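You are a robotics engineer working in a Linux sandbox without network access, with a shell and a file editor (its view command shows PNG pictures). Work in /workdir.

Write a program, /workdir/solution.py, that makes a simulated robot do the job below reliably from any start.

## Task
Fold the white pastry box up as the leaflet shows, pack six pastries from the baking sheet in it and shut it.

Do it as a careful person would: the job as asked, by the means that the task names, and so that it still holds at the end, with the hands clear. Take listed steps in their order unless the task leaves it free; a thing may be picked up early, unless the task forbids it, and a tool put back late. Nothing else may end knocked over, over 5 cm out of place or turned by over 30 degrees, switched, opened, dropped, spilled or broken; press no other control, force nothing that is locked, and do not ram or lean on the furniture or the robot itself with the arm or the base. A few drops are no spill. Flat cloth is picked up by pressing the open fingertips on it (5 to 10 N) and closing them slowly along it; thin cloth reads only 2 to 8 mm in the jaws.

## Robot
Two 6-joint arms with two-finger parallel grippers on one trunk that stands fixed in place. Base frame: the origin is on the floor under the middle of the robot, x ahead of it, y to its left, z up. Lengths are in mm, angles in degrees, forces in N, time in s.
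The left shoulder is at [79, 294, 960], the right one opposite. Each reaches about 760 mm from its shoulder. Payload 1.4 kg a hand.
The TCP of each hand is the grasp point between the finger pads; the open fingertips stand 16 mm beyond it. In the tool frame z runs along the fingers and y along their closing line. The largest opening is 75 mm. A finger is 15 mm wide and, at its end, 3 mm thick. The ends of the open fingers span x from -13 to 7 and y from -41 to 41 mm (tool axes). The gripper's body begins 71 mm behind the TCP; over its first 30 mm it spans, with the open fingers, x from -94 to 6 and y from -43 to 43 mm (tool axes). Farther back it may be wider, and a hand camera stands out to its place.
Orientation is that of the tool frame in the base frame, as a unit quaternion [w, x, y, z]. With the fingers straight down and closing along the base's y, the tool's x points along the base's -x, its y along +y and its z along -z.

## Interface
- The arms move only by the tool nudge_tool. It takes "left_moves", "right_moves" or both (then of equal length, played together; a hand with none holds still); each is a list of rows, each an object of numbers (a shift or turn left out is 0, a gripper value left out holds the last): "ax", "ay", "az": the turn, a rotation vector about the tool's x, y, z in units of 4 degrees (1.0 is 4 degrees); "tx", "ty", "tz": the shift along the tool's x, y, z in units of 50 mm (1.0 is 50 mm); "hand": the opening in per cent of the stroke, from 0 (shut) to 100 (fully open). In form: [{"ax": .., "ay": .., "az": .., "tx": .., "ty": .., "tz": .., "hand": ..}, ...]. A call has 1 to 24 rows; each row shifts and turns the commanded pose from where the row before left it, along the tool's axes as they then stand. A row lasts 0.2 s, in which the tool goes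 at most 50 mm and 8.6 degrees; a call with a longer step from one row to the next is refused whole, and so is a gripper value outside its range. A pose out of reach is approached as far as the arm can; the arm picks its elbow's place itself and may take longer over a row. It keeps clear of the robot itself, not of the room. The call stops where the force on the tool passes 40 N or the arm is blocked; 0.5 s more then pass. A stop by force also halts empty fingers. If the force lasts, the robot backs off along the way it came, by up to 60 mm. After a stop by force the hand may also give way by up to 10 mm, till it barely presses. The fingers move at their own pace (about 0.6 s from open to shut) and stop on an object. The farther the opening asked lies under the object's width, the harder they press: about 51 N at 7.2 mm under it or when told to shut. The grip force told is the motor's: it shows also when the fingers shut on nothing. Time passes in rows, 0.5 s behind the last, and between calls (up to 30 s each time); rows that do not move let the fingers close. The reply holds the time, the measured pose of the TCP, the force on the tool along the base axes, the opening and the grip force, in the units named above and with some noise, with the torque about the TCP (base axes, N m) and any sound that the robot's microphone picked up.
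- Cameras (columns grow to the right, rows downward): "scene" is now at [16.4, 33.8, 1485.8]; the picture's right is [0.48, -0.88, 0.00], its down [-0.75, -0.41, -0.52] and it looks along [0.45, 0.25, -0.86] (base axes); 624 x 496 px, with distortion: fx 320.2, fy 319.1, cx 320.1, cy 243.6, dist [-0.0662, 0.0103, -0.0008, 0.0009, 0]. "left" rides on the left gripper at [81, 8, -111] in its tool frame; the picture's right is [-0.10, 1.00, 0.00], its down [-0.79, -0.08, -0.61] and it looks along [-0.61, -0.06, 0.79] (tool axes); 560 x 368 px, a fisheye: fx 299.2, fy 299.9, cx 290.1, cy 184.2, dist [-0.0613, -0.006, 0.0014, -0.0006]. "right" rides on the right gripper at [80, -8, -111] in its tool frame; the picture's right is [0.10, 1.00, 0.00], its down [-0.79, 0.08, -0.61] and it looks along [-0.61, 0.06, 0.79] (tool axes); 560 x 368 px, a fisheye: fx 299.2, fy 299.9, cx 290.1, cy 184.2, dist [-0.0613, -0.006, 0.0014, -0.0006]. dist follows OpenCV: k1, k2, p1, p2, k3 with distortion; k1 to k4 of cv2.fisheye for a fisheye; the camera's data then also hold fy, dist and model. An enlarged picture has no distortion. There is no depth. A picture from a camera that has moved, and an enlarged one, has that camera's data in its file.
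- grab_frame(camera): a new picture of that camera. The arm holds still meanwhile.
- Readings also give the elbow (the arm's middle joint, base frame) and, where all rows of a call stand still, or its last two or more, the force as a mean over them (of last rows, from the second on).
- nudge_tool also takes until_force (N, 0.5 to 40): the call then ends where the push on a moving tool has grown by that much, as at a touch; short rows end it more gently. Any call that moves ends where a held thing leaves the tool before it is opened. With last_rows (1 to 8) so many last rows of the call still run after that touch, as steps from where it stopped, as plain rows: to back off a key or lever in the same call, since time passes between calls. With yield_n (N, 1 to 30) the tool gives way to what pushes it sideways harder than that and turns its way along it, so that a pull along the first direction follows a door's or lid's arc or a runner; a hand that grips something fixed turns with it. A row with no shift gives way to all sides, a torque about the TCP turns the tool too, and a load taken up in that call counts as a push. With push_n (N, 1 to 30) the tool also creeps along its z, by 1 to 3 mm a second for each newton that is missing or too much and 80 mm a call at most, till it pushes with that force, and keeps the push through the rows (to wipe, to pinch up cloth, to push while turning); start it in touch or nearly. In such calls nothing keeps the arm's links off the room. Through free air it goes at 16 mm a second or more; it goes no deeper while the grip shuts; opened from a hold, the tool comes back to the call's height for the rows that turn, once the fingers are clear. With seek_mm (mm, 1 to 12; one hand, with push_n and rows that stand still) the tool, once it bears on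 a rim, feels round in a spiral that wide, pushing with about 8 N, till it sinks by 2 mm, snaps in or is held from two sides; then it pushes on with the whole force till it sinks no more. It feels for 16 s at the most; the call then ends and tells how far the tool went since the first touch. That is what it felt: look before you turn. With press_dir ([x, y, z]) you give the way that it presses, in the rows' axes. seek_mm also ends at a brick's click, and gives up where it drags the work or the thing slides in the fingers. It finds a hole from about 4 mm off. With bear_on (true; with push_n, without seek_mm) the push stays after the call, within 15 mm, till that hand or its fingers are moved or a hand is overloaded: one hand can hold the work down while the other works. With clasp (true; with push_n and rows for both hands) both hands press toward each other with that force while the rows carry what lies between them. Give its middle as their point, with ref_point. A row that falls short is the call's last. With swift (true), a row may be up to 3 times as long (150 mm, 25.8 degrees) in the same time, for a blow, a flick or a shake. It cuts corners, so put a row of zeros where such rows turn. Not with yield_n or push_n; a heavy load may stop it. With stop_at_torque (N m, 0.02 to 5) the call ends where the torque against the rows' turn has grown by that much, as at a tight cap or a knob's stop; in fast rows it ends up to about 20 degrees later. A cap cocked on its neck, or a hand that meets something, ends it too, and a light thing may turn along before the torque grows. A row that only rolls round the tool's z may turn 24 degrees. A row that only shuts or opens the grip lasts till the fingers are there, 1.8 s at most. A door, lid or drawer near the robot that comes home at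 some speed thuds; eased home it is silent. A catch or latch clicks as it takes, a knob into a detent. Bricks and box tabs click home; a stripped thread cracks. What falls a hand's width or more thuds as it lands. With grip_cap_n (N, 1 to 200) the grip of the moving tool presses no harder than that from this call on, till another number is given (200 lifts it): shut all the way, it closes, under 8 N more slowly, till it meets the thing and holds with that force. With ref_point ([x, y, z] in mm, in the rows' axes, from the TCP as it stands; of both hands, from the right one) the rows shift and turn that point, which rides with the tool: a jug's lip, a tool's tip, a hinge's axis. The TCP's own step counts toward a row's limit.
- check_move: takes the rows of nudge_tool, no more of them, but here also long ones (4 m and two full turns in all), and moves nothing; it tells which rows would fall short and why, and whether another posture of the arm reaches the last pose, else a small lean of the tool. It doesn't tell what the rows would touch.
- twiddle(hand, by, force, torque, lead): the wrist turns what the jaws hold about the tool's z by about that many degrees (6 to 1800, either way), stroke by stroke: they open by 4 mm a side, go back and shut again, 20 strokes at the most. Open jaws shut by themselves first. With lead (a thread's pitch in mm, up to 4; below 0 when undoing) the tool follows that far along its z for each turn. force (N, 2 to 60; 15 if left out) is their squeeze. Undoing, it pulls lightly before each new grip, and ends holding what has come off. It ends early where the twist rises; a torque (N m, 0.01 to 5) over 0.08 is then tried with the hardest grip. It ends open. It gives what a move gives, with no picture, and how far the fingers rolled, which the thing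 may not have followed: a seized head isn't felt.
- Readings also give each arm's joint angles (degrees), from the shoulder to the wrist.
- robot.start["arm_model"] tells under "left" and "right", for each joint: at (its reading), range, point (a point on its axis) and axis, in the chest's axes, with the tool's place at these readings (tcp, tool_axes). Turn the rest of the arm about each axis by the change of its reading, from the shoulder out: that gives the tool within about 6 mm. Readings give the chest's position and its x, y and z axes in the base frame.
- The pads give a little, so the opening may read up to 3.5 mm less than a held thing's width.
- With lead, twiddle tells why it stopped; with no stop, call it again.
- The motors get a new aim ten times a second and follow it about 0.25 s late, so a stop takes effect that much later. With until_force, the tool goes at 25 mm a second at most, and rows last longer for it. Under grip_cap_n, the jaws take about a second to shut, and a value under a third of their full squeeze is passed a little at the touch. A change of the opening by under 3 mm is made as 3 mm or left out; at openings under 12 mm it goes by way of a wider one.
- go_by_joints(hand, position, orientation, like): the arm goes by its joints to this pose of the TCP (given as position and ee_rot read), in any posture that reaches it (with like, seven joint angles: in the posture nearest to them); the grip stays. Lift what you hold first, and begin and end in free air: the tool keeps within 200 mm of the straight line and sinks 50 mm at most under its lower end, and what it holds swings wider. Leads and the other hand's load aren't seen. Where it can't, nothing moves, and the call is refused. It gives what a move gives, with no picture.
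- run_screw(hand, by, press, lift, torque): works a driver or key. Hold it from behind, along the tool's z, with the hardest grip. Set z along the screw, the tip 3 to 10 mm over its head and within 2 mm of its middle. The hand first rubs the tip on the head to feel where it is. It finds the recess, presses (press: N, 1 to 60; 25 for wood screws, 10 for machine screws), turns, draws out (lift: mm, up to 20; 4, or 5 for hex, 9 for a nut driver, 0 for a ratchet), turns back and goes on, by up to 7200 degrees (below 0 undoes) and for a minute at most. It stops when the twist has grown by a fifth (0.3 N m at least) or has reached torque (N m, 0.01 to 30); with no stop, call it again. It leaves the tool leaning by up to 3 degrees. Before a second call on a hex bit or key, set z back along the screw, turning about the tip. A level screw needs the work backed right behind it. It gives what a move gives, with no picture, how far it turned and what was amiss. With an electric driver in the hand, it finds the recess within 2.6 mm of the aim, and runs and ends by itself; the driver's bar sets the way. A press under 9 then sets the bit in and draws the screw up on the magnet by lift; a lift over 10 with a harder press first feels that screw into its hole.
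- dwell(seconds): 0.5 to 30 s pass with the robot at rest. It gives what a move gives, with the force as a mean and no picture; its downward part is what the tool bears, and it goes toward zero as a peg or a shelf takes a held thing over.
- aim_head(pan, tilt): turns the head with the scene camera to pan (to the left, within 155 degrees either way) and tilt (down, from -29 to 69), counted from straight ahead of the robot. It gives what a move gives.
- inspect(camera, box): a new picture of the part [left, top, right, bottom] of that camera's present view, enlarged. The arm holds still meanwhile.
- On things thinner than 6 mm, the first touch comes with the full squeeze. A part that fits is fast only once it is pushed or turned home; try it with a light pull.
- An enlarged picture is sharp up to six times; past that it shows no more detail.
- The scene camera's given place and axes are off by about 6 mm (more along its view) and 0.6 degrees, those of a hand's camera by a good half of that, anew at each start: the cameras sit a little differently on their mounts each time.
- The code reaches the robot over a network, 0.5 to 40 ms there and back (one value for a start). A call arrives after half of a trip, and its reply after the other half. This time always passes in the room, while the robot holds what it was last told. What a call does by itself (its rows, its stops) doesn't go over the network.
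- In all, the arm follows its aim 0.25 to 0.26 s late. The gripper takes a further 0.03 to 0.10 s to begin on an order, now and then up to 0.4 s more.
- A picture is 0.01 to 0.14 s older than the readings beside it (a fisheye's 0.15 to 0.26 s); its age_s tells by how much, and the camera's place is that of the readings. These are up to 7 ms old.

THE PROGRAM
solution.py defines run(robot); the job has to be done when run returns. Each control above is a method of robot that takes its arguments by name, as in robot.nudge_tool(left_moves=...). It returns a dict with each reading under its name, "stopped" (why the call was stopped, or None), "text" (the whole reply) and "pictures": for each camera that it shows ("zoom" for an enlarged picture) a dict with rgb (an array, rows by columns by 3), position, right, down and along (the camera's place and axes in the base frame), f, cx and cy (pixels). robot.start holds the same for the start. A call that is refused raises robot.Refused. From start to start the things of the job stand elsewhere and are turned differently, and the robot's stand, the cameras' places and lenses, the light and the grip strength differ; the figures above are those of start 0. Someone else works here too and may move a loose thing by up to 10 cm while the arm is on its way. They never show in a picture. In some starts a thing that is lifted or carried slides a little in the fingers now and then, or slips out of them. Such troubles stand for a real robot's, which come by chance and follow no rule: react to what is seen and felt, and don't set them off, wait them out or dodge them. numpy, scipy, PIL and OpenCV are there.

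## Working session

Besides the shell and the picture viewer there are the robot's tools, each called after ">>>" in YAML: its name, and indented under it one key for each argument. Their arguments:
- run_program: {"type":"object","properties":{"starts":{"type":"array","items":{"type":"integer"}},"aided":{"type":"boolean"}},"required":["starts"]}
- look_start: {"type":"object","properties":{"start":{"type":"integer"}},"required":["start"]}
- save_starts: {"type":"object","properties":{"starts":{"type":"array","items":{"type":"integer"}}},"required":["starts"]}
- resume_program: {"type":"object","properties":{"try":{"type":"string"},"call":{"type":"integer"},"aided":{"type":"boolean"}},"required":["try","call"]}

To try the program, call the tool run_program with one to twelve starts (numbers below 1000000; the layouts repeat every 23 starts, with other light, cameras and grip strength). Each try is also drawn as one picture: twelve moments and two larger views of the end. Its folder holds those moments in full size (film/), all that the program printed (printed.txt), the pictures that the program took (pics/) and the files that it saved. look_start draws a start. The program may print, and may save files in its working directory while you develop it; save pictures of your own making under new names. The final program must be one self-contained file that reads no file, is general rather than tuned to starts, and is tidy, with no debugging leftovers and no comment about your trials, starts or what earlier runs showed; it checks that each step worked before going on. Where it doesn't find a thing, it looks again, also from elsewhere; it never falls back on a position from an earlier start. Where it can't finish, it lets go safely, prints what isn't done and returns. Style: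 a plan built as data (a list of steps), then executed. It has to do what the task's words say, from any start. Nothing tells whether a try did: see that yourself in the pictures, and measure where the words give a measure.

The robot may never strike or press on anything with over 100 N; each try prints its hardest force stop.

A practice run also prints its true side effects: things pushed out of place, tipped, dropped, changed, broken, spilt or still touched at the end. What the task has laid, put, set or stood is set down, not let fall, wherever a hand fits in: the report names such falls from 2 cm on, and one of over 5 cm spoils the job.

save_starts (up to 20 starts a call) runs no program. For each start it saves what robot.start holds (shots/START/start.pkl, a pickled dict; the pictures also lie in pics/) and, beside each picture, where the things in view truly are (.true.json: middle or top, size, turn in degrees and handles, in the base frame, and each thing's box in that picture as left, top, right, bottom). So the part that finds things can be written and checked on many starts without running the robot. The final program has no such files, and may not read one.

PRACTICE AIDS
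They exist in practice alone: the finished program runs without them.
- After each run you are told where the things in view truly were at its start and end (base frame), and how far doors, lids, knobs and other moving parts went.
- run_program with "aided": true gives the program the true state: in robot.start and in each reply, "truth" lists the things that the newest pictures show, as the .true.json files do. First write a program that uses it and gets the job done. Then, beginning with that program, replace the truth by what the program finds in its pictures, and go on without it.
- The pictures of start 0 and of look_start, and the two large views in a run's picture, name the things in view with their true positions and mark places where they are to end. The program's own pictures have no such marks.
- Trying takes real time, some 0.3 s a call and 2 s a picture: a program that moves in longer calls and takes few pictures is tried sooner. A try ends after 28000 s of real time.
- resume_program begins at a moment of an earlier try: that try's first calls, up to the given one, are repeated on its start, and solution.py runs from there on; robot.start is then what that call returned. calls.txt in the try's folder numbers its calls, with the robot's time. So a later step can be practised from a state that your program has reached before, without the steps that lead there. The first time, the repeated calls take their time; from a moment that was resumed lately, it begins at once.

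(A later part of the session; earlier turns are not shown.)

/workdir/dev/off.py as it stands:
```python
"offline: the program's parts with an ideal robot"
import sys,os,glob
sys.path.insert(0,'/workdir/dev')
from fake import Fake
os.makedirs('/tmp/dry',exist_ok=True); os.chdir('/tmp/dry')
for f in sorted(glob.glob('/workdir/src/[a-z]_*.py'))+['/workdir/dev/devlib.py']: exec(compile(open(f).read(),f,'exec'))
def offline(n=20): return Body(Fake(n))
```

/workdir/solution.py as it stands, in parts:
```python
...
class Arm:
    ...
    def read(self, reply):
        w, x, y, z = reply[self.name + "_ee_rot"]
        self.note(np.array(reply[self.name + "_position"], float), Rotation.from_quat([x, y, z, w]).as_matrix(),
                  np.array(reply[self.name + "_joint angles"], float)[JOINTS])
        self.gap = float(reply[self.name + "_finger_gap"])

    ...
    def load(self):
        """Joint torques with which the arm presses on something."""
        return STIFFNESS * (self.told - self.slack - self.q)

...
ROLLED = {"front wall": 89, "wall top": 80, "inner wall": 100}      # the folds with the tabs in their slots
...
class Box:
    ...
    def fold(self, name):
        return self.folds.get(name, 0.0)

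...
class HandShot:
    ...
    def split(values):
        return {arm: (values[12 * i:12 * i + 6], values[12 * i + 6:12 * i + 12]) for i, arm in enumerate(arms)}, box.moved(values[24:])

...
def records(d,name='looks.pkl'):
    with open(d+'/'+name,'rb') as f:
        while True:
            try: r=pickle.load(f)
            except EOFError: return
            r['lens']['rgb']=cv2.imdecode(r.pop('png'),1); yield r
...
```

```bash
cd /workdir; cat dev/devlib.py; W=190 dev/lg 069_3 17 17 | head -70
```

```text
# ---- development helpers
import pickle, os, json, time, sys, types, traceback
DRY=os.getcwd().startswith('/tmp/dry')
np.set_printoptions(precision=1,suppress=True,linewidth=220)
_m=types.ModuleType('sol'); sys.modules['sol']=_m
for _k,_v in list(globals().items()):
    if isinstance(_v,type) and _k in 'Aim Arm Body Box Crease View Room Eyes Job Hands Grasp Fit HandShot'.split(): _v.__module__='sol'; setattr(_m,_k,_v)
G=types.SimpleNamespace(most=800,blind=None,tries=None,quiet=0,robot=None,gauge=None,help=False,stop=None,spy=True,t0=time.time(),job=None)
def r1(x): return round(float(x),1) if isinstance(x,(float,np.floating)) else x
def log(*a):
    if not G.quiet:
        with open('log.txt','a') as f: f.write(' '.join(str(r1(x)) for x in a).replace('np.float64','').replace('np.int64','')+'\n')
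short=lambda k:''.join(w[0] for w in k.split())
def records(d,name='looks.pkl'):
    with open(d+'/'+name,'rb') as f:
        while True:
            try: r=pickle.load(f)
            except EOFError: return
            r['lens']['rgb']=cv2.imdecode(r.pop('png'),1); yield r
class Counted:
    def __init__(s,robot,n=0): s._r=robot; s.n=n; s.start=robot.start; s.Refused=robot.Refused; s.truth={}; s.pastries=[]; s.note(robot.start); s.t=robot.start['time_s']
    def note(s,r):
        s.fresh={}
        for t in r.get('truth') or []:
            n=t['name']; n=n[17:] if n.startswith('white pastry box ') else n
            s.truth[n]=t; s.fresh[n]=t
        s.seen=[t for t in r.get('truth') or [] if t['name']=='pastry']
    def __getattr__(s,k):
        f=getattr(s._r,k)
        def g(**kw):
            s.n+=1
            if s.n>G.most: raise SystemError('too many calls')
            r=f(**kw); s.t=r.get('time_s',s.t)
            if r.get('pictures'): s.note(r)
            if k in('inspect','grab_frame') and 'heard' in r.get('text',''): log('SOUND in picture call'); G.job.body.clicks+=r['text'].count('click')
            return r
        return g
def exact_box(things):
    t=things['white pastry box']; v=vec(t['centre'][0],t['centre'][1],t['yaw']); folds={k:h['now'] for k,h in things.items() if 'now' in h and k in PANELS}
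    def res(p):
        b=Box(*p,folds); r=[*(p-v)]
        for k,h in G.robot.fresh.items():
            if k in PANELS and 'pivot' in h and PANELS[k].parent=='base': r+=list((np.array(h['pivot'])-b.crease(k).origin)[:2])
        return r
    return Box(*least_squares(res,v).x,folds)
def aided(): return not DRY and 'white pastry box' in G.robot.truth
def true_box():
    t=exact_box(G.robot.truth); cal,true=G.gauge; p=cal.at(true.local(vec(t.x,t.y,TABLE)))
    return Box(p[0],p[1],wrap(t.yaw+cal.yaw-true.yaw),t.folds)
def true_pastries(): return [G.gauge[0].at(G.gauge[1].local(np.array(t['centre']))) for t in G.robot.seen]
def keep(eyes,view,kind,**k):
    with open('looks.pkl','ab') as f:
        pickle.dump(dict(n=G.robot.n,kind=kind,lens={a:b for a,b in view.lens.items() if a!='rgb'},png=cv2.imencode('.png',view.rgb)[1],place=view.place,axes=view.axes,hidden=cv2.imencode('.png',view.hidden)[1],
            room=(cv2.imencode('.png',np.minimum(eyes.room.inside,255).astype(np.uint8))[1],cv2.imencode('.png',eyes.room.things.astype(np.uint8))[1],eyes.room.tint,eyes.room.red,eyes.room.light),
            truth=true_box() if aided() and G.gauge else None,fresh=list(G.robot.fresh),pastries=true_pastries() if aided() and G.gauge else None,**k),f)
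def unkeep(r):
    room=Room.__new__(Room); i,t,room.tint,room.red,room.light=r['room']; room.inside=cv2.imdecode(i,0).astype(float); room.things=cv2.imdecode(t,0).astype(float); room.chart()
    eyes=Eyes(None); eyes.room=room
    return eyes,View(r['lens'],r['place'],r['axes'],cv2.imdecode(r['hidden'],0))
def spy(job,names):
    if G.quiet or not G.spy or not aided(): return ''
    v=job.eyes.close_up(job.box); keep(job.eyes,v,'spy',prior=job.box); t=true_box(); f=G.robot.fresh
    return (f'box {vec(*job.box.local(t.at(0,0))[:2],wrap(t.yaw-job.box.yaw))} ' if 'bw' in names else '')+' '.join(f"{short(k)}{'' if k in f else '?'}={t.fold(k):.0f}" for k in PANELS if short(k) in names.split())+(f" tilt {f['white pastry box']['tilt']}" if f.get('white pastry box',{}).get('tilt') else '')
def _wrap(cls,name):
    def deco(f):
        old=getattr(cls,name); setattr(cls,"raw_"+name,old); setattr(cls,name,lambda s,*a,**k:f(old,s,*a,**k))
    return deco
@_wrap(Job,'rehearse')
def _(old,s,*a):
    G.quiet+=1
    try: return old(s,*a)
    finally: G.quiet-=1
@_wrap(Eyes,'close_up')
def _(old,s,box): G.zoom=old(s,box); return G.zoom
@_wrap(Eyes,'calibrate')
def _(old,s,box):
    b=old(s,box)
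    if aided(): G.gauge=(b,exact_box(G.robot.truth)); log('  gauge',vec(b.x-G.gauge[1].x,b.y-G.gauge[1].y,wrap(b.yaw-G.gauge[1].yaw)))
    log(f'[{G.robot.n} {G.robot.t:.0f}s] blank',vec(b.x,b.y,b.yaw)); return b
@_wrap(Eyes,'hand_shot')
def _(old,s,arm):
    shot=old(s,arm)
    if not DRY: keep(s,shot.view(arm.offset,arm.mount),'hand')
    return shot
@_wrap(Eyes,'find')
def _(old,s,last,box,doubts):
    try: b=old(s,last,box,doubts)
    except Failed:
        if not(G.help and aided()): keep(s,s.wide,'wide',prior=box); keep(s,G.zoom,'find',last=last,prior=box,doubts=doubts,got=None); log('  lost',s.quality); raise
        b=None
    keep(s,s.wide,'wide',prior=box); keep(s,G.zoom,'find',last=last,prior=box,doubts=doubts,got=b)
    line=f'[{G.robot.n} {G.robot.t:.0f}s] q{s.quality[0]}/{s.quality[1]}'
    if b: line+=f' {vec(b.x,b.y,b.yaw)} '+' '.join(f'{short(k)}={b.fold(k):.0f}' for k in NAMES if k in doubts or abs(b.fold(k)-box.fold(k))>3)
    if aided():
        t=true_box(); bad=b is None
        if b:
            e={k:b.fold(k)-t.fold(k) for k in G.robot.fresh if k in PANELS}; bad=b.apart(t)>8 or any(abs(v)>(12 if k in ROLLED else 6) for k,v in e.items())
            line+=f' | err {vec(b.x-t.x,b.y-t.y,wrap(b.yaw-t.yaw))} '+' '.join(f'{short(k)}{v:+.0f}' for k,v in e.items() if abs(v)>2.5)
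        if bad: line+=' WRONG '+' '.join(f'{short(k)}={v:.0f}' for k,v in t.folds.items() if abs(v)>2 and k in G.robot.fresh)
        if bad and G.help: b=replace(t,folds={**(b or box).folds,**{k:t.fold(k) for k in G.robot.fresh if k in PANELS and (abs(t.fold(k))>1 or (b or box).fold(k))}})
    log(line); return b
@_wrap(Eyes,'glance')
def _(old,s,box,doubts):
    b=old(s,box,doubts); keep(s,G.zoom,'glance',prior=box,doubts=doubts,got=b); t=true_box() if aided() else None
    if b is None or 'lid' in doubts: log('  glance',s.quality,b and vec(b.x-box.x,b.y-box.y,b.yaw-box.yaw,b.fold('back wall'),b.fold('lid')),'true',t and vec(t.x-box.x,t.y-box.y,wrap(t.yaw-box.yaw),t.fold('back wall'),t.fold('lid')))
    if G.help and t:
        if 'lid' in doubts: s.hand_shot(s.body.right)
        if 'lid' in doubts and 'lid' in G.robot.fresh: return t
        return (b or box) if t.apart(box)<9 else None
    return b
@_wrap(Eyes,'pastry_near')
def _(old,s,arm,place):
    p=old(s,arm,place); t=min(true_pastries(),key=lambda t:np.linalg.norm(t-p),default=None) if aided() else None
    log('    hand sees',(p-place)[:2],'' if t is None else ('true',t-place)); return p
def checkpoint(job,number):
    b=job.body; r,rep,w=b.robot,b.reply,job.eyes.wide; b.robot=None; b.reply={'text':'','stopped':None}
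    pickle.dump((job,G.gauge,r.n,r.truth),open(f'ck_{number}.pkl','wb')); b.robot,b.reply=r,rep
def run(robot,resume=None):
    G.robot=robot=Counted(robot); first=0; steps=plan()
    if resume:
        job,G.gauge,robot.n,robot.truth=pickle.load(open(resume,'rb')); job.body.robot=robot; job.body.reply=robot.start; first=int(resume.split('_')[-1][:-4]); job.body.__dict__.setdefault('clicks',0); [job.__dict__.setdefault(k,v) for k,v in vars(Job(job.body,job.eyes)).items()]
    else: body=Body(robot); job=Job(body,Eyes(body))
    G.job=job
    if G.blind is not None: _f=Eyes.guesses; Eyes.guesses=lambda s,*a:__import__('itertools').islice(_f(s,*a),G.blind)
    try:
        for number,step in list(enumerate(steps))[first:G.stop]:
            if not DRY: checkpoint(job,number)
            log(f'== {number} {step.text} (call {robot.n})')
            if G.tries: step.tries=G.tries
            if not carry_out(job,step): log('NOT DONE',step.text); print('Not done:',step.text); break
        else: log('ALL DONE'); print('all done'); DRY or checkpoint(job,G.stop or 99); log(f'== {G.stop or 99} end (call {robot.n})')
    except Exception: log(traceback.format_exc()); raise
    log(f'end {robot.t:.0f}s real {time.time()-G.t0:.0f}s')
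== 17 pack six pastries (call 539)
 pose [370. 170. 15.] margin 9.3 of 1
 take ('left side', 43.1, 1, 0, 0=14.0), 89)
 pinch 2.5 [-1.9 3.2 -4. ] [-0.5 -0.9 3. ]
[552 989s] q298/379 [370.8 178.4 16.4] ls=88 | err [-1.5 0.5 -0.5] lf+3
 pose [370.8 178.4 16.4] here margin 12.6 of 1
 pastry left 24 0 65 3.6 [ 444.7 -117. 753.5] [58. 36. 12.3]
 hand sees [ 5.2 -11.1] ('true', array([ 1.5, -4.1, -0.5]))
 at [ 449.9 -128.1 753.5] [ 2.2 -3.2 5.2] [-1.9 2.7 -4.4]
 grip 37.6 2.7
 set 37.6 [-2.6 2.1 -0.7] [-0.3 -0.4 0.9]
[571 1018s] q347/378 [370.9 178.4 16.4] | err [-1.4 0.5 -0.5] 
 pose [370.9 178.4 16.4] here margin 15.0 of 1
 pastry right 32 0 -20 6.3 [ 371. -150.1 753.5] [-5. 36. 12.3]
 hand sees [ 2.7 -1.7] ('true', array([ 3.7, -2.2, -0.5]))
 at [ 373.7 -151.8 753.5] [1.3 0.6 0.2] [-1.1 -0.7 -0.5]
 grip 36.9 4.2
 set 36.9 [-0.4 3.2 4. ] [ 0.3 0.2 -0.6]
ASTRAY right False [ 0.1 -1.4 2. -1.1 -0. 0.2]
[590 1047s] q345/379 [370.9 178.3 16.4] | err [-1.4 0.5 -0.5] 
 pose [370.9 178.3 16.4] here margin 10.6 of 1
 pastry right 24 0 40 6.3 [ 433.2 -131.5 753.5] [-58. 36. 12.3]
 hand sees [-0.1 -3.2] ('true', array([ 1.2, -1.9, -0.5]))
 at [ 433. -134.7 753.5] [ 1.2 1.7 -0.9] [-1.2 -1.4 0.9]
 grip 37.6 3.0
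 set 37.6 [ 1.3 -2.1 -2.1] [-0. -0.6 0.8]
[609 1078s] q348/379 [370.9 178.2 16.4] | err [-1.4 0.4 -0.5] 
 pose [370.9 178.2 16.4] here margin 7.5 of 1
 pastry right 40 0 40 4.5 [ 473.2 -189.8 753.5] [ 58. -24. 12.3]
 hand sees [-2.4 -4.3] ('true', array([ 4.2, -2.8, -0.5]))
 at [ 470.7 -194.1 753.5] [ 0.6 -0.5 1. ] [-0.4 0.3 -1. ]
 grip 37.6 3.6
FAILED pack six pastries a move was stopped in row 16 (right hand): the held thing left the tool; the commanded pose is now the measured one
 reset right False [-0.2 -0. 0.4 -0.3 -0.1 0. ]
[625 1105s] q350/379 [370.8 178.3 16.4] | err [-1.5 0.5 -0.5] 
 pose [370.8 178.3 16.4] here margin 15.0 of 1
 pastry right 40 40 40 4.5 [477.8 95.7 753.5] [ 58. -24. 12.3]
 hand sees [ 1. -11.2] ('true', array([ 4.8, 0.9, -4.5]))
 at [478.8 84.4 753.5] [1.3 1.8 0.1] [-1. -1.7 0. ]
 grip 16.3 0.0
FAILED pack six pastries the fingers missed the pastry
[638 1126s] q341/379 [371. 178.4 16.4] | err [-1.3 0.6 -0.5] 
 pose [371. 178.4 16.4] here margin 15.0 of 1
 pastry left 15 -40 -40 3.6 [480.3 106. 753.5] [ 58. -24. 12.3]
 reset left False [-0. -0. 0. -0. -0. -0.]
FAILED pack six pastries the pastry is no longer there
[649 1140s] q344/379 [370.9 178.4 16.4] | err [-1.3 0.6 -0.5] 
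 pose [370.9 178.4 16.4] here margin 15.0 of 1
 pastry left 15 -40 -40 3.6 [480.1 106.4 753.5] [ 58. -24. 12.3]
FAILED pack six pastries the pastry is no longer there
[659 1154s] q337/379 [370.8 178.4 16.4] | err [-1.5 0.6 -0.4] 
 pose [370.8 178.4 16.4] here margin 15.0 of 1
 pastry left 15 -40 -40 3.6 [480.3 105.8 753.5] [ 58. -24. 12.3]
FAILED pack six pastries the pastry is no longer there
[669 1168s] q336/379 [370.9 178.4 16.4] | err [-1.4 0.6 -0.5] 
 pose [370.9 178.4 16.4] here margin 15.0 of 1
 pastry left 15 -40 -40 3.6 [479.8 105.7 753.5] [ 58. -24. 12.3]
FAILED pack six pastries the pastry is no longer there
[679 1182s] q343/379 [370.9 178.4 16.4] | err [-1.4 0.6 -0.4] 
 pose [370.9 178.4 16.4] here margin 15.0 of 1
 pastry left 15 -40 -40 3.6 [480.3 106.2 753.5] [ 58. -24. 12.3]
FAILED pack six pastries the pastry is no longer there
[689 1195s] q338/379 [370.9 178.4 16.4] | err [-1.3 0.6 -0.5] 
 pose [370.9 178.4 16.4] here margin 15.0 of 1
 pastry left 15 -40 -40 3.6 [479.7 106.5 753.5] [ 58. -24. 12.3]
FAILED pack six pastries the pastry is no longer there
[699 1209s] q341/379 [370.8 178.4 16.4] | err [-1.4 0.6 -0.5] bw+3
 pose [370.8 178.4 16.4] here margin 15.0 of 1
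 pastry left 15 -40 -40 3.6 [480.4 106.3 753.5] [ 58. -24. 12.3]
FAILED pack six pastries the pastry is no longer there
```

```bash
cd /workdir; W=190 dev/lg 069_11 17 17 | head -60; for s in 1 3 4 11; do echo; W=170 dev/lg 069_$s 11 11 | tail -12; done
```

```text
== 17 pack six pastries (call 546)
 pose [370. 140. 15.] margin 8.7 of 2
 take ('left side', 43.1, 1, 0, 0=14.0), 89)
 pinch 2.3 [-3.7 1. -2.9] [-0.3 -0.4 1.9]
[559 1017s] q255/310 [372.5 140.8 15.3] ls=89 | err [0.1 0.2 0.5] 
 pose [372.5 140.8 15.3] here margin 11.7 of 1
 pastry right 32 0 0 6.0 [ 448.7 -247.1 753.5] [58. 36. 12.3]
 hand sees [-4.1 -1.6] ('true', array([-1.7, -2.9, -0.5]))
 at [ 444.6 -248.7 753.5] [-2.2 1. -2.4] [ 1.3 -0.9 1.8]
 grip 34.8 5.2
 set 34.8 [ 1.7 -0.9 1.3] [-0.3 -0.3 0. ]
[579 1048s] q252/311 [372.4 140.7 15.3] | err [-0. 0.1 0.4] 
 pose [372.4 140.7 15.3] here margin 14.9 of 1
 pastry right 24 0 0 6.0 [ 518.9 -279.3 753.5] [-0. 36. 12.3]
 hand sees [-2.6 -2.4] ('true', array([ 0.7, -0.4, -0.5]))
 at [ 516.2 -281.6 753.5] [-2.9 1.5 -1.4] [ 1.9 -1.2 0.9]
 grip 36.1 4.1
 set 35.9 [-0.1 1.3 1.7] [ 0. 0. -0.1]
[599 1080s] q256/311 [372.3 140.7 15.3] | err [-0.1 0.2 0.4] 
 pose [372.3 140.7 15.3] here margin 12.6 of 1
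 pastry right 15 0 40 6.0 [ 417.6 -321.9 753.5] [-58. 36. 12.3]
 hand sees [-3.5 -1.2] ('true', array([-0.4, 0.4, -0.5]))
 at [ 414.1 -323.1 753.5] [ 0.3 0.7 -1.3] [-0.4 -0.7 1.1]
 grip 37.7 2.9
 set 37.4 [-0.6 0.2 1.1] [ 0.2 -0.1 -0.2]
[619 1109s] q251/311 [372.3 140.7 15.3] | err [-0.1 0.1 0.4] 
 pose [372.3 140.7 15.3] here margin 15.0 of 1
 pastry right 32 0 -40 6.0 [ 593.2 -309. 753.5] [ 58. -24. 12.3]
 hand sees [-3.4 -2.5] ('true', array([-2.1, -1.5, -0.5]))
 at [ 589.7 -311.5 753.5] [ 1.6 0.5 -0.1] [-1.5 -0.6 -0.1]
 grip 37.2 3.2
 set 37.2 [-1.9 0.8 0.1] [ 0.4 0.1 -0.3]
[638 1138s] q249/311 [372.4 140.6 15.3] | err [-0.1 0. 0.4] 
 pose [372.4 140.6 15.3] here margin 13.7 of 1
 pastry right 15 0 0 6.0 [ 492. -350.9 753.5] [ 0. -24. 12.3]
 hand sees [-3.4 -1.5] ('true', array([-3.2, -1.3, -0.5]))
 at [ 488.6 -352.5 753.5] [-1. 0.2 -2.6] [ 0.5 -0.1 2.2]
 grip 6.0 0.1
FAILED pack six pastries the fingers missed the pastry
[652 1156s] q251/311 [372.3 140.6 15.3] | err [-0.1 0.1 0.4] 
 pose [372.3 140.6 15.3] here margin 13.7 of 1
 pastry right 15 0 0 6.0 [ 520.1 -286.2 753.5] [ 0. -24. 12.3]
 hand sees [-2.9 -2.3] ('true', array([-2.5, -1.6, -0.5]))
 at [ 517.3 -288.5 753.5] [-2.2 0.6 -2.7] [ 1.4 -0.4 2.2]
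 grip 36.9 3.3
 set 36.9 [-1.6 0.8 0.7] [-0.2 -0.1 0.2]
[672 1185s] q249/311 [372.4 140.6 15.3] | err [-0. 0. 0.4] 
 pose [372.4 140.6 15.3] here margin 15.0 of 1
 pastry right 15 0 -40 6.0 [ 561.7 -381.4 753.5] [-58. -24. 12.3]
 hand sees [-3.8 -2.2] ('true', array([-1.4, -0.6, -0.5]))
 at [ 557.9 -383.6 753.5] [-1.7 1.4 -3.9] [ 1.2 -1.2 3.3]
 grip 37.4 1.9
FAILED pack six pastries a move was stopped in row 15 (right hand): the held thing left the tool; the commanded pose is now the measured one
 reset right False [ 0. 0.3 -0.4 0.2 -0.1 -0.1]
[689 1213s] q251/311 [372.4 140.7 15.3] | err [-0.1 0.2 0.4] 
 pose [372.4 140.7 15.3] here margin 15.0 of 1
 pastry left 15 0 40 7.0 [423.1 1.6 753.5] [-58. -24. 12.3]
 reset left False [-0. 0. 0. -0. 0. -0.]
 hand sees [-2.2 -1.4] ('true', array([ 3.5, 0.1, -4.5]))
 at [420.9 0.2 753.5] [ 1.9 -1.7 -0.7] [-1.6 1.7 0.6]

 gain 1.0 miss [ 2. 1.2 -5.6] F [-1.2 0.1 -5.1] gap 62.5 62 fw=91 wt=76 iw=11
 gain 0.8 miss [ 2.3 -1.2 -5.7] F [-1.5 -1.3 -6. ] gap 62.5 62 fw=91 wt=98 iw=13
 gain 0.8 miss [ 1.6 -0.7 -6.9] F [-0.5 -0.7 -7.8] gap 44.0 42.3 fw=91 wt=98 iw=33
 gain 0.8 miss [ -4.2 1.8 -15.6] F [-1.2 -2. -4.1] gap 26.8 28.7 fw=90 wt=98 iw=57
 down [-60.4 -48.2 7. ] F [ 1.7 -0.1 -9.5] gap 27.8 fw=90 wt=98 iw=57
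 squeezed 8.5 [-58.4 -68.9 7.5] fw=90 wt=72 iw=108
 pressed 10 20 9.0 [ 85.7 -70.6 48.3] fw=90 wt=73 iw=108
 pressed 15 14 9.0 [ 85.7 -70.5 48.4] fw=90 wt=75 iw=106
 pressed 20 14 9.0 [ 86.5 -70.3 48.3] fw=90 wt=78 iw=102
SOUND ['heard: click, click']
 pressed 20 10 9.0 [ 86.5 -70.3 48.1] fw=90 wt=80 iw=100
[398 731s] q280/295 [384. 230.3 22.1] fw=89 wt=80 iw=100 | err [-0.7 0.9 -0.3] 

 gain 0.8 miss [ 1.6 4.1 -0.9] F [-1.1 -0.3 -4.5] gap 61.9 62 fw=91 wt=64 iw=12
 gain 0.8 miss [ 2.1 1.1 -7.3] F [-1.7 -2. -4.9] gap 62.1 62 fw=88 wt=98 iw=13
 gain 0.8 miss [ 1.2 -0.2 -3.5] F [-0.7 -0.6 -8.5] gap 44.6 42.3 fw=88 wt=98 iw=28
 gain 0.8 miss [-1.5 3.1 -8.7] F [-1.3 -1.8 -5.5] gap 28.9 28.7 fw=88 wt=98 iw=48
 down [-57.8 -48.6 3.9] F [ 0.5 -0.9 -7.1] gap 26.8 fw=88 wt=97 iw=60
 squeezed 8.6 [-56.5 -67.7 4.6] fw=90 wt=70 iw=110
 pressed 10 20 8.6 [ 83.7 -69.2 50. ] fw=90 wt=70 iw=110
 pressed 15 14 8.6 [ 84.2 -69.4 50.2] fw=90 wt=70 iw=110
 pressed 20 14 8.6 [ 84.2 -69.5 50.7] fw=90 wt=71 iw=109
 pressed 20 10 8.6 [ 84.2 -69.5 50.7] fw=90 wt=72 iw=109
 pressed 23 8 8.6 [ 83.8 -69.2 50.1] fw=90 wt=72 iw=108
[386 693s] q276/296 [379.2 228.4 21.9] rfe=90 fw=89 wt=80 iw=100 | err [-1. 0.6 -0.4] 

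 gain 0.8 miss [ 3.4 -2.9 -8.4] F [-3. -2. -4.8] gap 62.3 62 fw=87 wt=98 iw=14
 gain 0.8 miss [ 2.3 -2.6 -1.5] F [-1. -0.1 -9. ] gap 43.5 42.3 fw=88 wt=98 iw=26
 gain 0.8 miss [ 1.6 -1.2 -5. ] F [-1.4 -0.6 -7.1] gap 27.3 28.7 fw=88 wt=98 iw=46
 down [-27. -50.6 4.4] F [ 0.6 -0.2 -7.5] gap 27.5 fw=88 wt=97 iw=57
 squeezed 8.7 [-25.4 -70.2 4.8] fw=90 wt=71 iw=110
 pressed 10 20 8.7 [ 86.5 -70.7 46.2] fw=90 wt=71 iw=109
 pressed 15 14 8.7 [ 86.8 -71.3 46.2] fw=90 wt=71 iw=109
 pressed 20 14 8.7 [ 87.3 -71.5 46. ] fw=90 wt=72 iw=109
 pressed 20 10 8.7 [ 87.3 -71.5 46. ] fw=90 wt=72 iw=108
 pressed 23 8 8.7 [ 85.9 -71.6 45.4] fw=90 wt=72 iw=108
ASTRAY left False [-0.2 0.4 -2.4 1.6 -0.4 -0.3]
[389 686s] q292/304 [399.3 231.7 22.1] fw=89 wt=80 iw=100 | err [ 0.4 -0.2 -0.2] 

 gain 0.9 miss [ 1.7 3.3 -1.2] F [-1.4 -0.3 -4.4] gap 62.4 62 fw=91 wt=71 iw=12
 gain 0.8 miss [ 2.6 0.7 -3.8] F [-1.3 -1.3 -6. ] gap 62.7 62 fw=91 wt=98 iw=12
 gain 0.8 miss [ 0. 2.4 -9.2] F [-1.2 -2. -6.1] gap 44.2 42.3 fw=91 wt=98 iw=38
 gain 0.8 miss [ -4.5 3.6 -14.1] F [-1.4 -2.2 -3.9] gap 26.8 28.7 fw=91 wt=98 iw=56
 down [-59.7 -46.2 7.1] F [ 1.4 -0.4 -9.3] gap 27.8 fw=90 wt=98 iw=57
 squeezed 8.8 [-57.8 -66.9 7.2] fw=90 wt=70 iw=110
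 pressed 10 20 8.8 [ 86.1 -72.2 49.2] fw=90 wt=71 iw=109
 pressed 15 14 8.8 [ 85.8 -72.7 49.4] fw=90 wt=72 iw=108
 pressed 20 14 8.8 [ 86.5 -72.1 49.4] fw=90 wt=74 iw=106
 pressed 20 10 8.8 [ 86.5 -72.1 49.3] fw=90 wt=75 iw=105
 pressed 23 8 8.8 [ 85.7 -71.8 48.7] fw=90 wt=78 iw=103
[380 695s] q220/240 [376.1 234.3 21.1] fw=89 wt=80 iw=100 | err [-0.5 -0.6 0. ] 
```

```bash
cd /workdir; grep -H "SOUND" runs/06[5-9]_start*/log.txt | cut -c1-150; cat runs/069_start3/printed.txt; sed -n 370,392p runs/069_start3/calls.txt | cut -c1-200
```

```text
runs/065_start12/log.txt:SOUND ['heard: click, click']
runs/066_start20/log.txt:SOUND ['heard: click, click']
runs/069_start1/log.txt:SOUND ['heard: click, click']
runs/069_start4/log.txt:SOUND ['heard: thud, thud, thud']
runs/069_start4/log.txt:SOUND ['heard: thud, thud']
prise a side up: a move was stopped in row 7 (left hand): the held thing left the tool; the commanded pose is now the measured one
pack six pastries: a move was stopped in row 16 (right hand): the held thing left the tool; the commanded pose is now the measured one
pack six pastries: the fingers missed the pastry
pack six pastries: the pastry is no longer there
pack six pastries: the pastry is no longer there
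pack six pastries: the pastry is no longer there
pack six pastries: the pastry is no longer there
pack six pastries: the pastry is no longer there
pack six pastries: the pastry is no longer there
pack six pastries: the pastry is no longer there
pack six pastries: the pastry is no longer there
pack six pastries: the pastry is no longer there
pack six pastries: the pastry is no longer there
pack six pastries: the pastry is no longer there
Not done: pack six pastries
370 671.6 s inspect
371 672.4 s nudge_tool
372 673.8 s nudge_tool
373 673.8 s inspect
374 674.6 s nudge_tool
375 675.9 s nudge_tool
376 676.0 s inspect
377 677.6 s nudge_tool
378 678.3 s nudge_tool
379 679.3 s nudge_tool
380 684.0 s nudge_tool
381 685.2 s nudge_tool
382 686.7 s nudge_tool
383 687.7 s nudge_tool
384 693.1 s nudge_tool
385 693.1 s grab_frame
386 693.2 s inspect
387 698.2 s nudge_tool
388 698.3 s inspect
389 699.5 s nudge_tool
390 702.0 s nudge_tool
391 703.1 s nudge_tool
392 703.9 s nudge_tool
```

```bash
cd /workdir; cat > /tmp/t1.py <<'E'
import sys,pickle
exec(open('solution.py').read().split('# ---- launch')[0])
for s in (1,3,4,11):
    print('start',s)
    for r in records(f'runs/069_start{s}'):
        t=r.get('truth')
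        if t and 372<r['n']<470 and r['kind'] in('spy','find'): print(r['n'],r['kind'],[round(t.fold(k),1) for k in ROLLED],[k for k in ROLLED if k in r['fresh']].__len__(), end=' | ')
    print()
E
python3 /tmp/t1.py; python3 - <<'E'
import json,glob
f=sorted(glob.glob('/workdir/shots/0/*.true.json')+glob.glob('/workdir/shots/0/pics/*.true.json'))
print(f)
d=json.load(open(f[-1]))
for t in (d if isinstance(d,list) else d['things']):
    if 'wall' in t['name'] or 'tab' in t['name'] or 'slot' in t['name']: print(t)
E
```

```text
start 1
379 spy [89.8, 72.8, 107.5] 3 | 382 spy [89.8, 74.8, 105.5] 3 | 385 spy [89.6, 78.0, 102.4] 3 | 388 spy [89.6, 80.3, 100.2] 3 | 398 find [89.6, 80.3, 100.2] 0 | 412 find [89.4, 80.2, 98.7] 0 | 427 find [89.4, 80.2, 98.7] 0 | 440 find [89.4, 80.2, 98.7] 0 | 455 find [89.4, 80.2, 98.7] 0 | 469 find [89.4, 80.2, 98.7] 3 | 
start 3
373 spy [90.0, 71.6, 108.7] 3 | 376 spy [89.9, 72.4, 107.9] 3 | 386 find [89.9, 72.4, 107.9] 0 | 400 find [89.6, 74.5, 104.2] 0 | 415 find [89.5, 75.8, 102.9] 0 | 428 find [89.5, 76.3, 102.5] 0 | 443 find [89.5, 76.3, 102.5] 0 | 457 find [89.5, 76.6, 102.2] 3 | 
start 4
373 spy [89.9, 71.6, 108.6] 3 | 376 spy [89.9, 71.9, 108.4] 3 | 379 spy [89.9, 72.3, 107.9] 3 | 389 find [89.9, 72.3, 107.9] 0 | 403 find [89.6, 74.9, 103.8] 0 | 418 find [89.5, 76.3, 102.5] 0 | 431 find [89.5, 76.5, 102.2] 0 | 446 find [89.5, 76.5, 102.2] 0 | 460 find [89.5, 76.7, 102.0] 3 | 
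start 11
380 find [89.7, 77.8, 102.7] 0 | 394 find [89.5, 78.3, 100.5] 0 | 409 find [89.5, 78.3, 100.5] 0 | 422 find [89.5, 78.3, 100.5] 0 | 437 find [89.5, 78.3, 100.5] 0 | 451 find [89.4, 78.4, 100.5] 3 | 467 find [89.4, 78.4, 100.5] 3 | 
['/workdir/shots/0/pics/000_left.true.json', '/workdir/shots/0/pics/000_right.true.json', '/workdir/shots/0/pics/000_scene.true.json']
{'name': 'white pastry box front wall', 'centre': [272.0, 333.0, 741.0], 'moves': 'turns', 'axis': [0.27, 0.96, 0.0], 'pivot': [293.0, 328.0, 741.0], 'now': -0.0, 'shut_open': [90.0, 0.0], 'box': [234, 239, 299, 299]}
{'name': 'white pastry box back wall', 'centre': [462.0, 281.0, 741.0], 'moves': 'turns', 'axis': [-0.27, -0.96, 0.0], 'pivot': [441.0, 286.0, 741.0], 'now': -0.0, 'shut_open': [90.0, 0.0], 'box': [296, 203, 351, 249]}
{'name': 'white pastry box wall top', 'centre': [249.0, 340.0, 741.0], 'moves': 'turns', 'axis': [0.27, 0.96, 0.0], 'pivot': [252.0, 339.0, 741.0], 'now': -0.0, 'shut_open': [90.0, 0.0], 'box': [234, 250, 285, 299]}
{'name': 'white pastry box inner wall', 'centre': [225.0, 347.0, 741.0], 'handles': [[212.0, 350.0, 741.0]], 'moves': 'turns', 'axis': [0.27, 0.96, 0.0], 'pivot': [245.0, 341.0, 741.0], 'now': 0.0, 'shut_open': [90.0, 0.0], 'box': [222, 252, 284, 308]}
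```

```bash
cd /workdir; W=190 dev/lg 069_11 17 18 | sed -n 60,90p; cat runs/069_start11/printed.txt | head; ls runs/069_start11/film runs/069_start11/pics | head -30; cat dev/v31.py
```

```text
 at [420.9 0.2 753.5] [ 1.9 -1.7 -0.7] [-1.6 1.7 0.6]
 grip 36.4 3.4
 set 36.1 [-1.3 1.8 1.4] [-0.1 -0.2 -0.2]
[708 1241s] q248/311 [372.4 140.6 15.3] | err [-0. 0. 0.4] 
== 18 shut the lid (call 708)
 pose [425. 240. 27.] margin 8.5 of 1
 take ('left side', 43.1, 1, 0, 0=14.0), 89)
 glance (4, 51) None true [ 6.7 -285.9 18.7 16.3 -2.8]
FAILED shut the lid the box has been moved
 lost (148, 293)
BLIND shut the lid the box is not to be seen
 lost (138, 291)
BLIND shut the lid the box is not to be seen
 lost (146, 292)
BLIND shut the lid the box is not to be seen
 lost (162, 291)
BLIND shut the lid the box is not to be seen
 lost (144, 293)
BLIND shut the lid the box is not to be seen
NOT DONE shut the lid
end 1256s real 2863s
pack six pastries: the fingers missed the pastry
pack six pastries: a move was stopped in row 15 (right hand): the held thing left the tool; the commanded pose is now the measured one
shut the lid: the box has been moved
shut the lid: the box is not to be seen
shut the lid: the box is not to be seen
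shut the lid: the box is not to be seen
shut the lid: the box is not to be seen
shut the lid: the box is not to be seen
Not done: shut the lid
runs/069_start11/film:
00_0s.png
01_86s.png
02_160s.png
03_346s.png
04_513s.png
05_695s.png
06_812s.png
07_1017s.png
08_1109s.png
09_1213s.png
10_1268s.png
11_1312s.png

runs/069_start11/pics:
000_left.json
000_left.png
000_right.json
000_right.png
000_scene.json
000_scene.png
004_scene.json
004_scene.png
005_zoom.json
005_zoom.png
006_scene.json
006_scene.png
008_left.json
008_left.png
011_left.json
"dense clearance of the travels in a step, from a checkpoint"
exec(open('/workdir/dev/off.py').read())
G.quiet=1
d='/workdir/runs/'+sys.argv[1].replace('_','_start'); n=int(sys.argv[2])
job=pickle.load(open(f'{d}/ck_{n}.pkl','rb'))[0]; step=plan()[n]; box=job.box
job.body=Rehearsal(job.body); job.eyes=Foresight(job.eyes.room); job.left,job.right=job.body.arms
old=Rehearsal.move
def move(s,paths,**k):
    if k.get('pace')==45 and s is job.body:
        for arm,path in paths.items():
            last=arm.aim
            for a in path:
                a=a if a.gap is not None else replace(a,gap=last.gap)
                c=min(last.about(a.at).toward(a,t).clearance(s.things) for t in np.linspace(0,1,8))
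                print(arm.name,box.local(a.point),'clear at',r1(a.clearance(s.things)),'on the way',r1(c),'z',a.axes[:,2]@box.axes*10,'x',a.axes[:,0]@box.axes*10); last=a
    return old(s,paths,**k)
Rehearsal.move=move
job.carry_toward(job.pose_for(step,step.slack))
```

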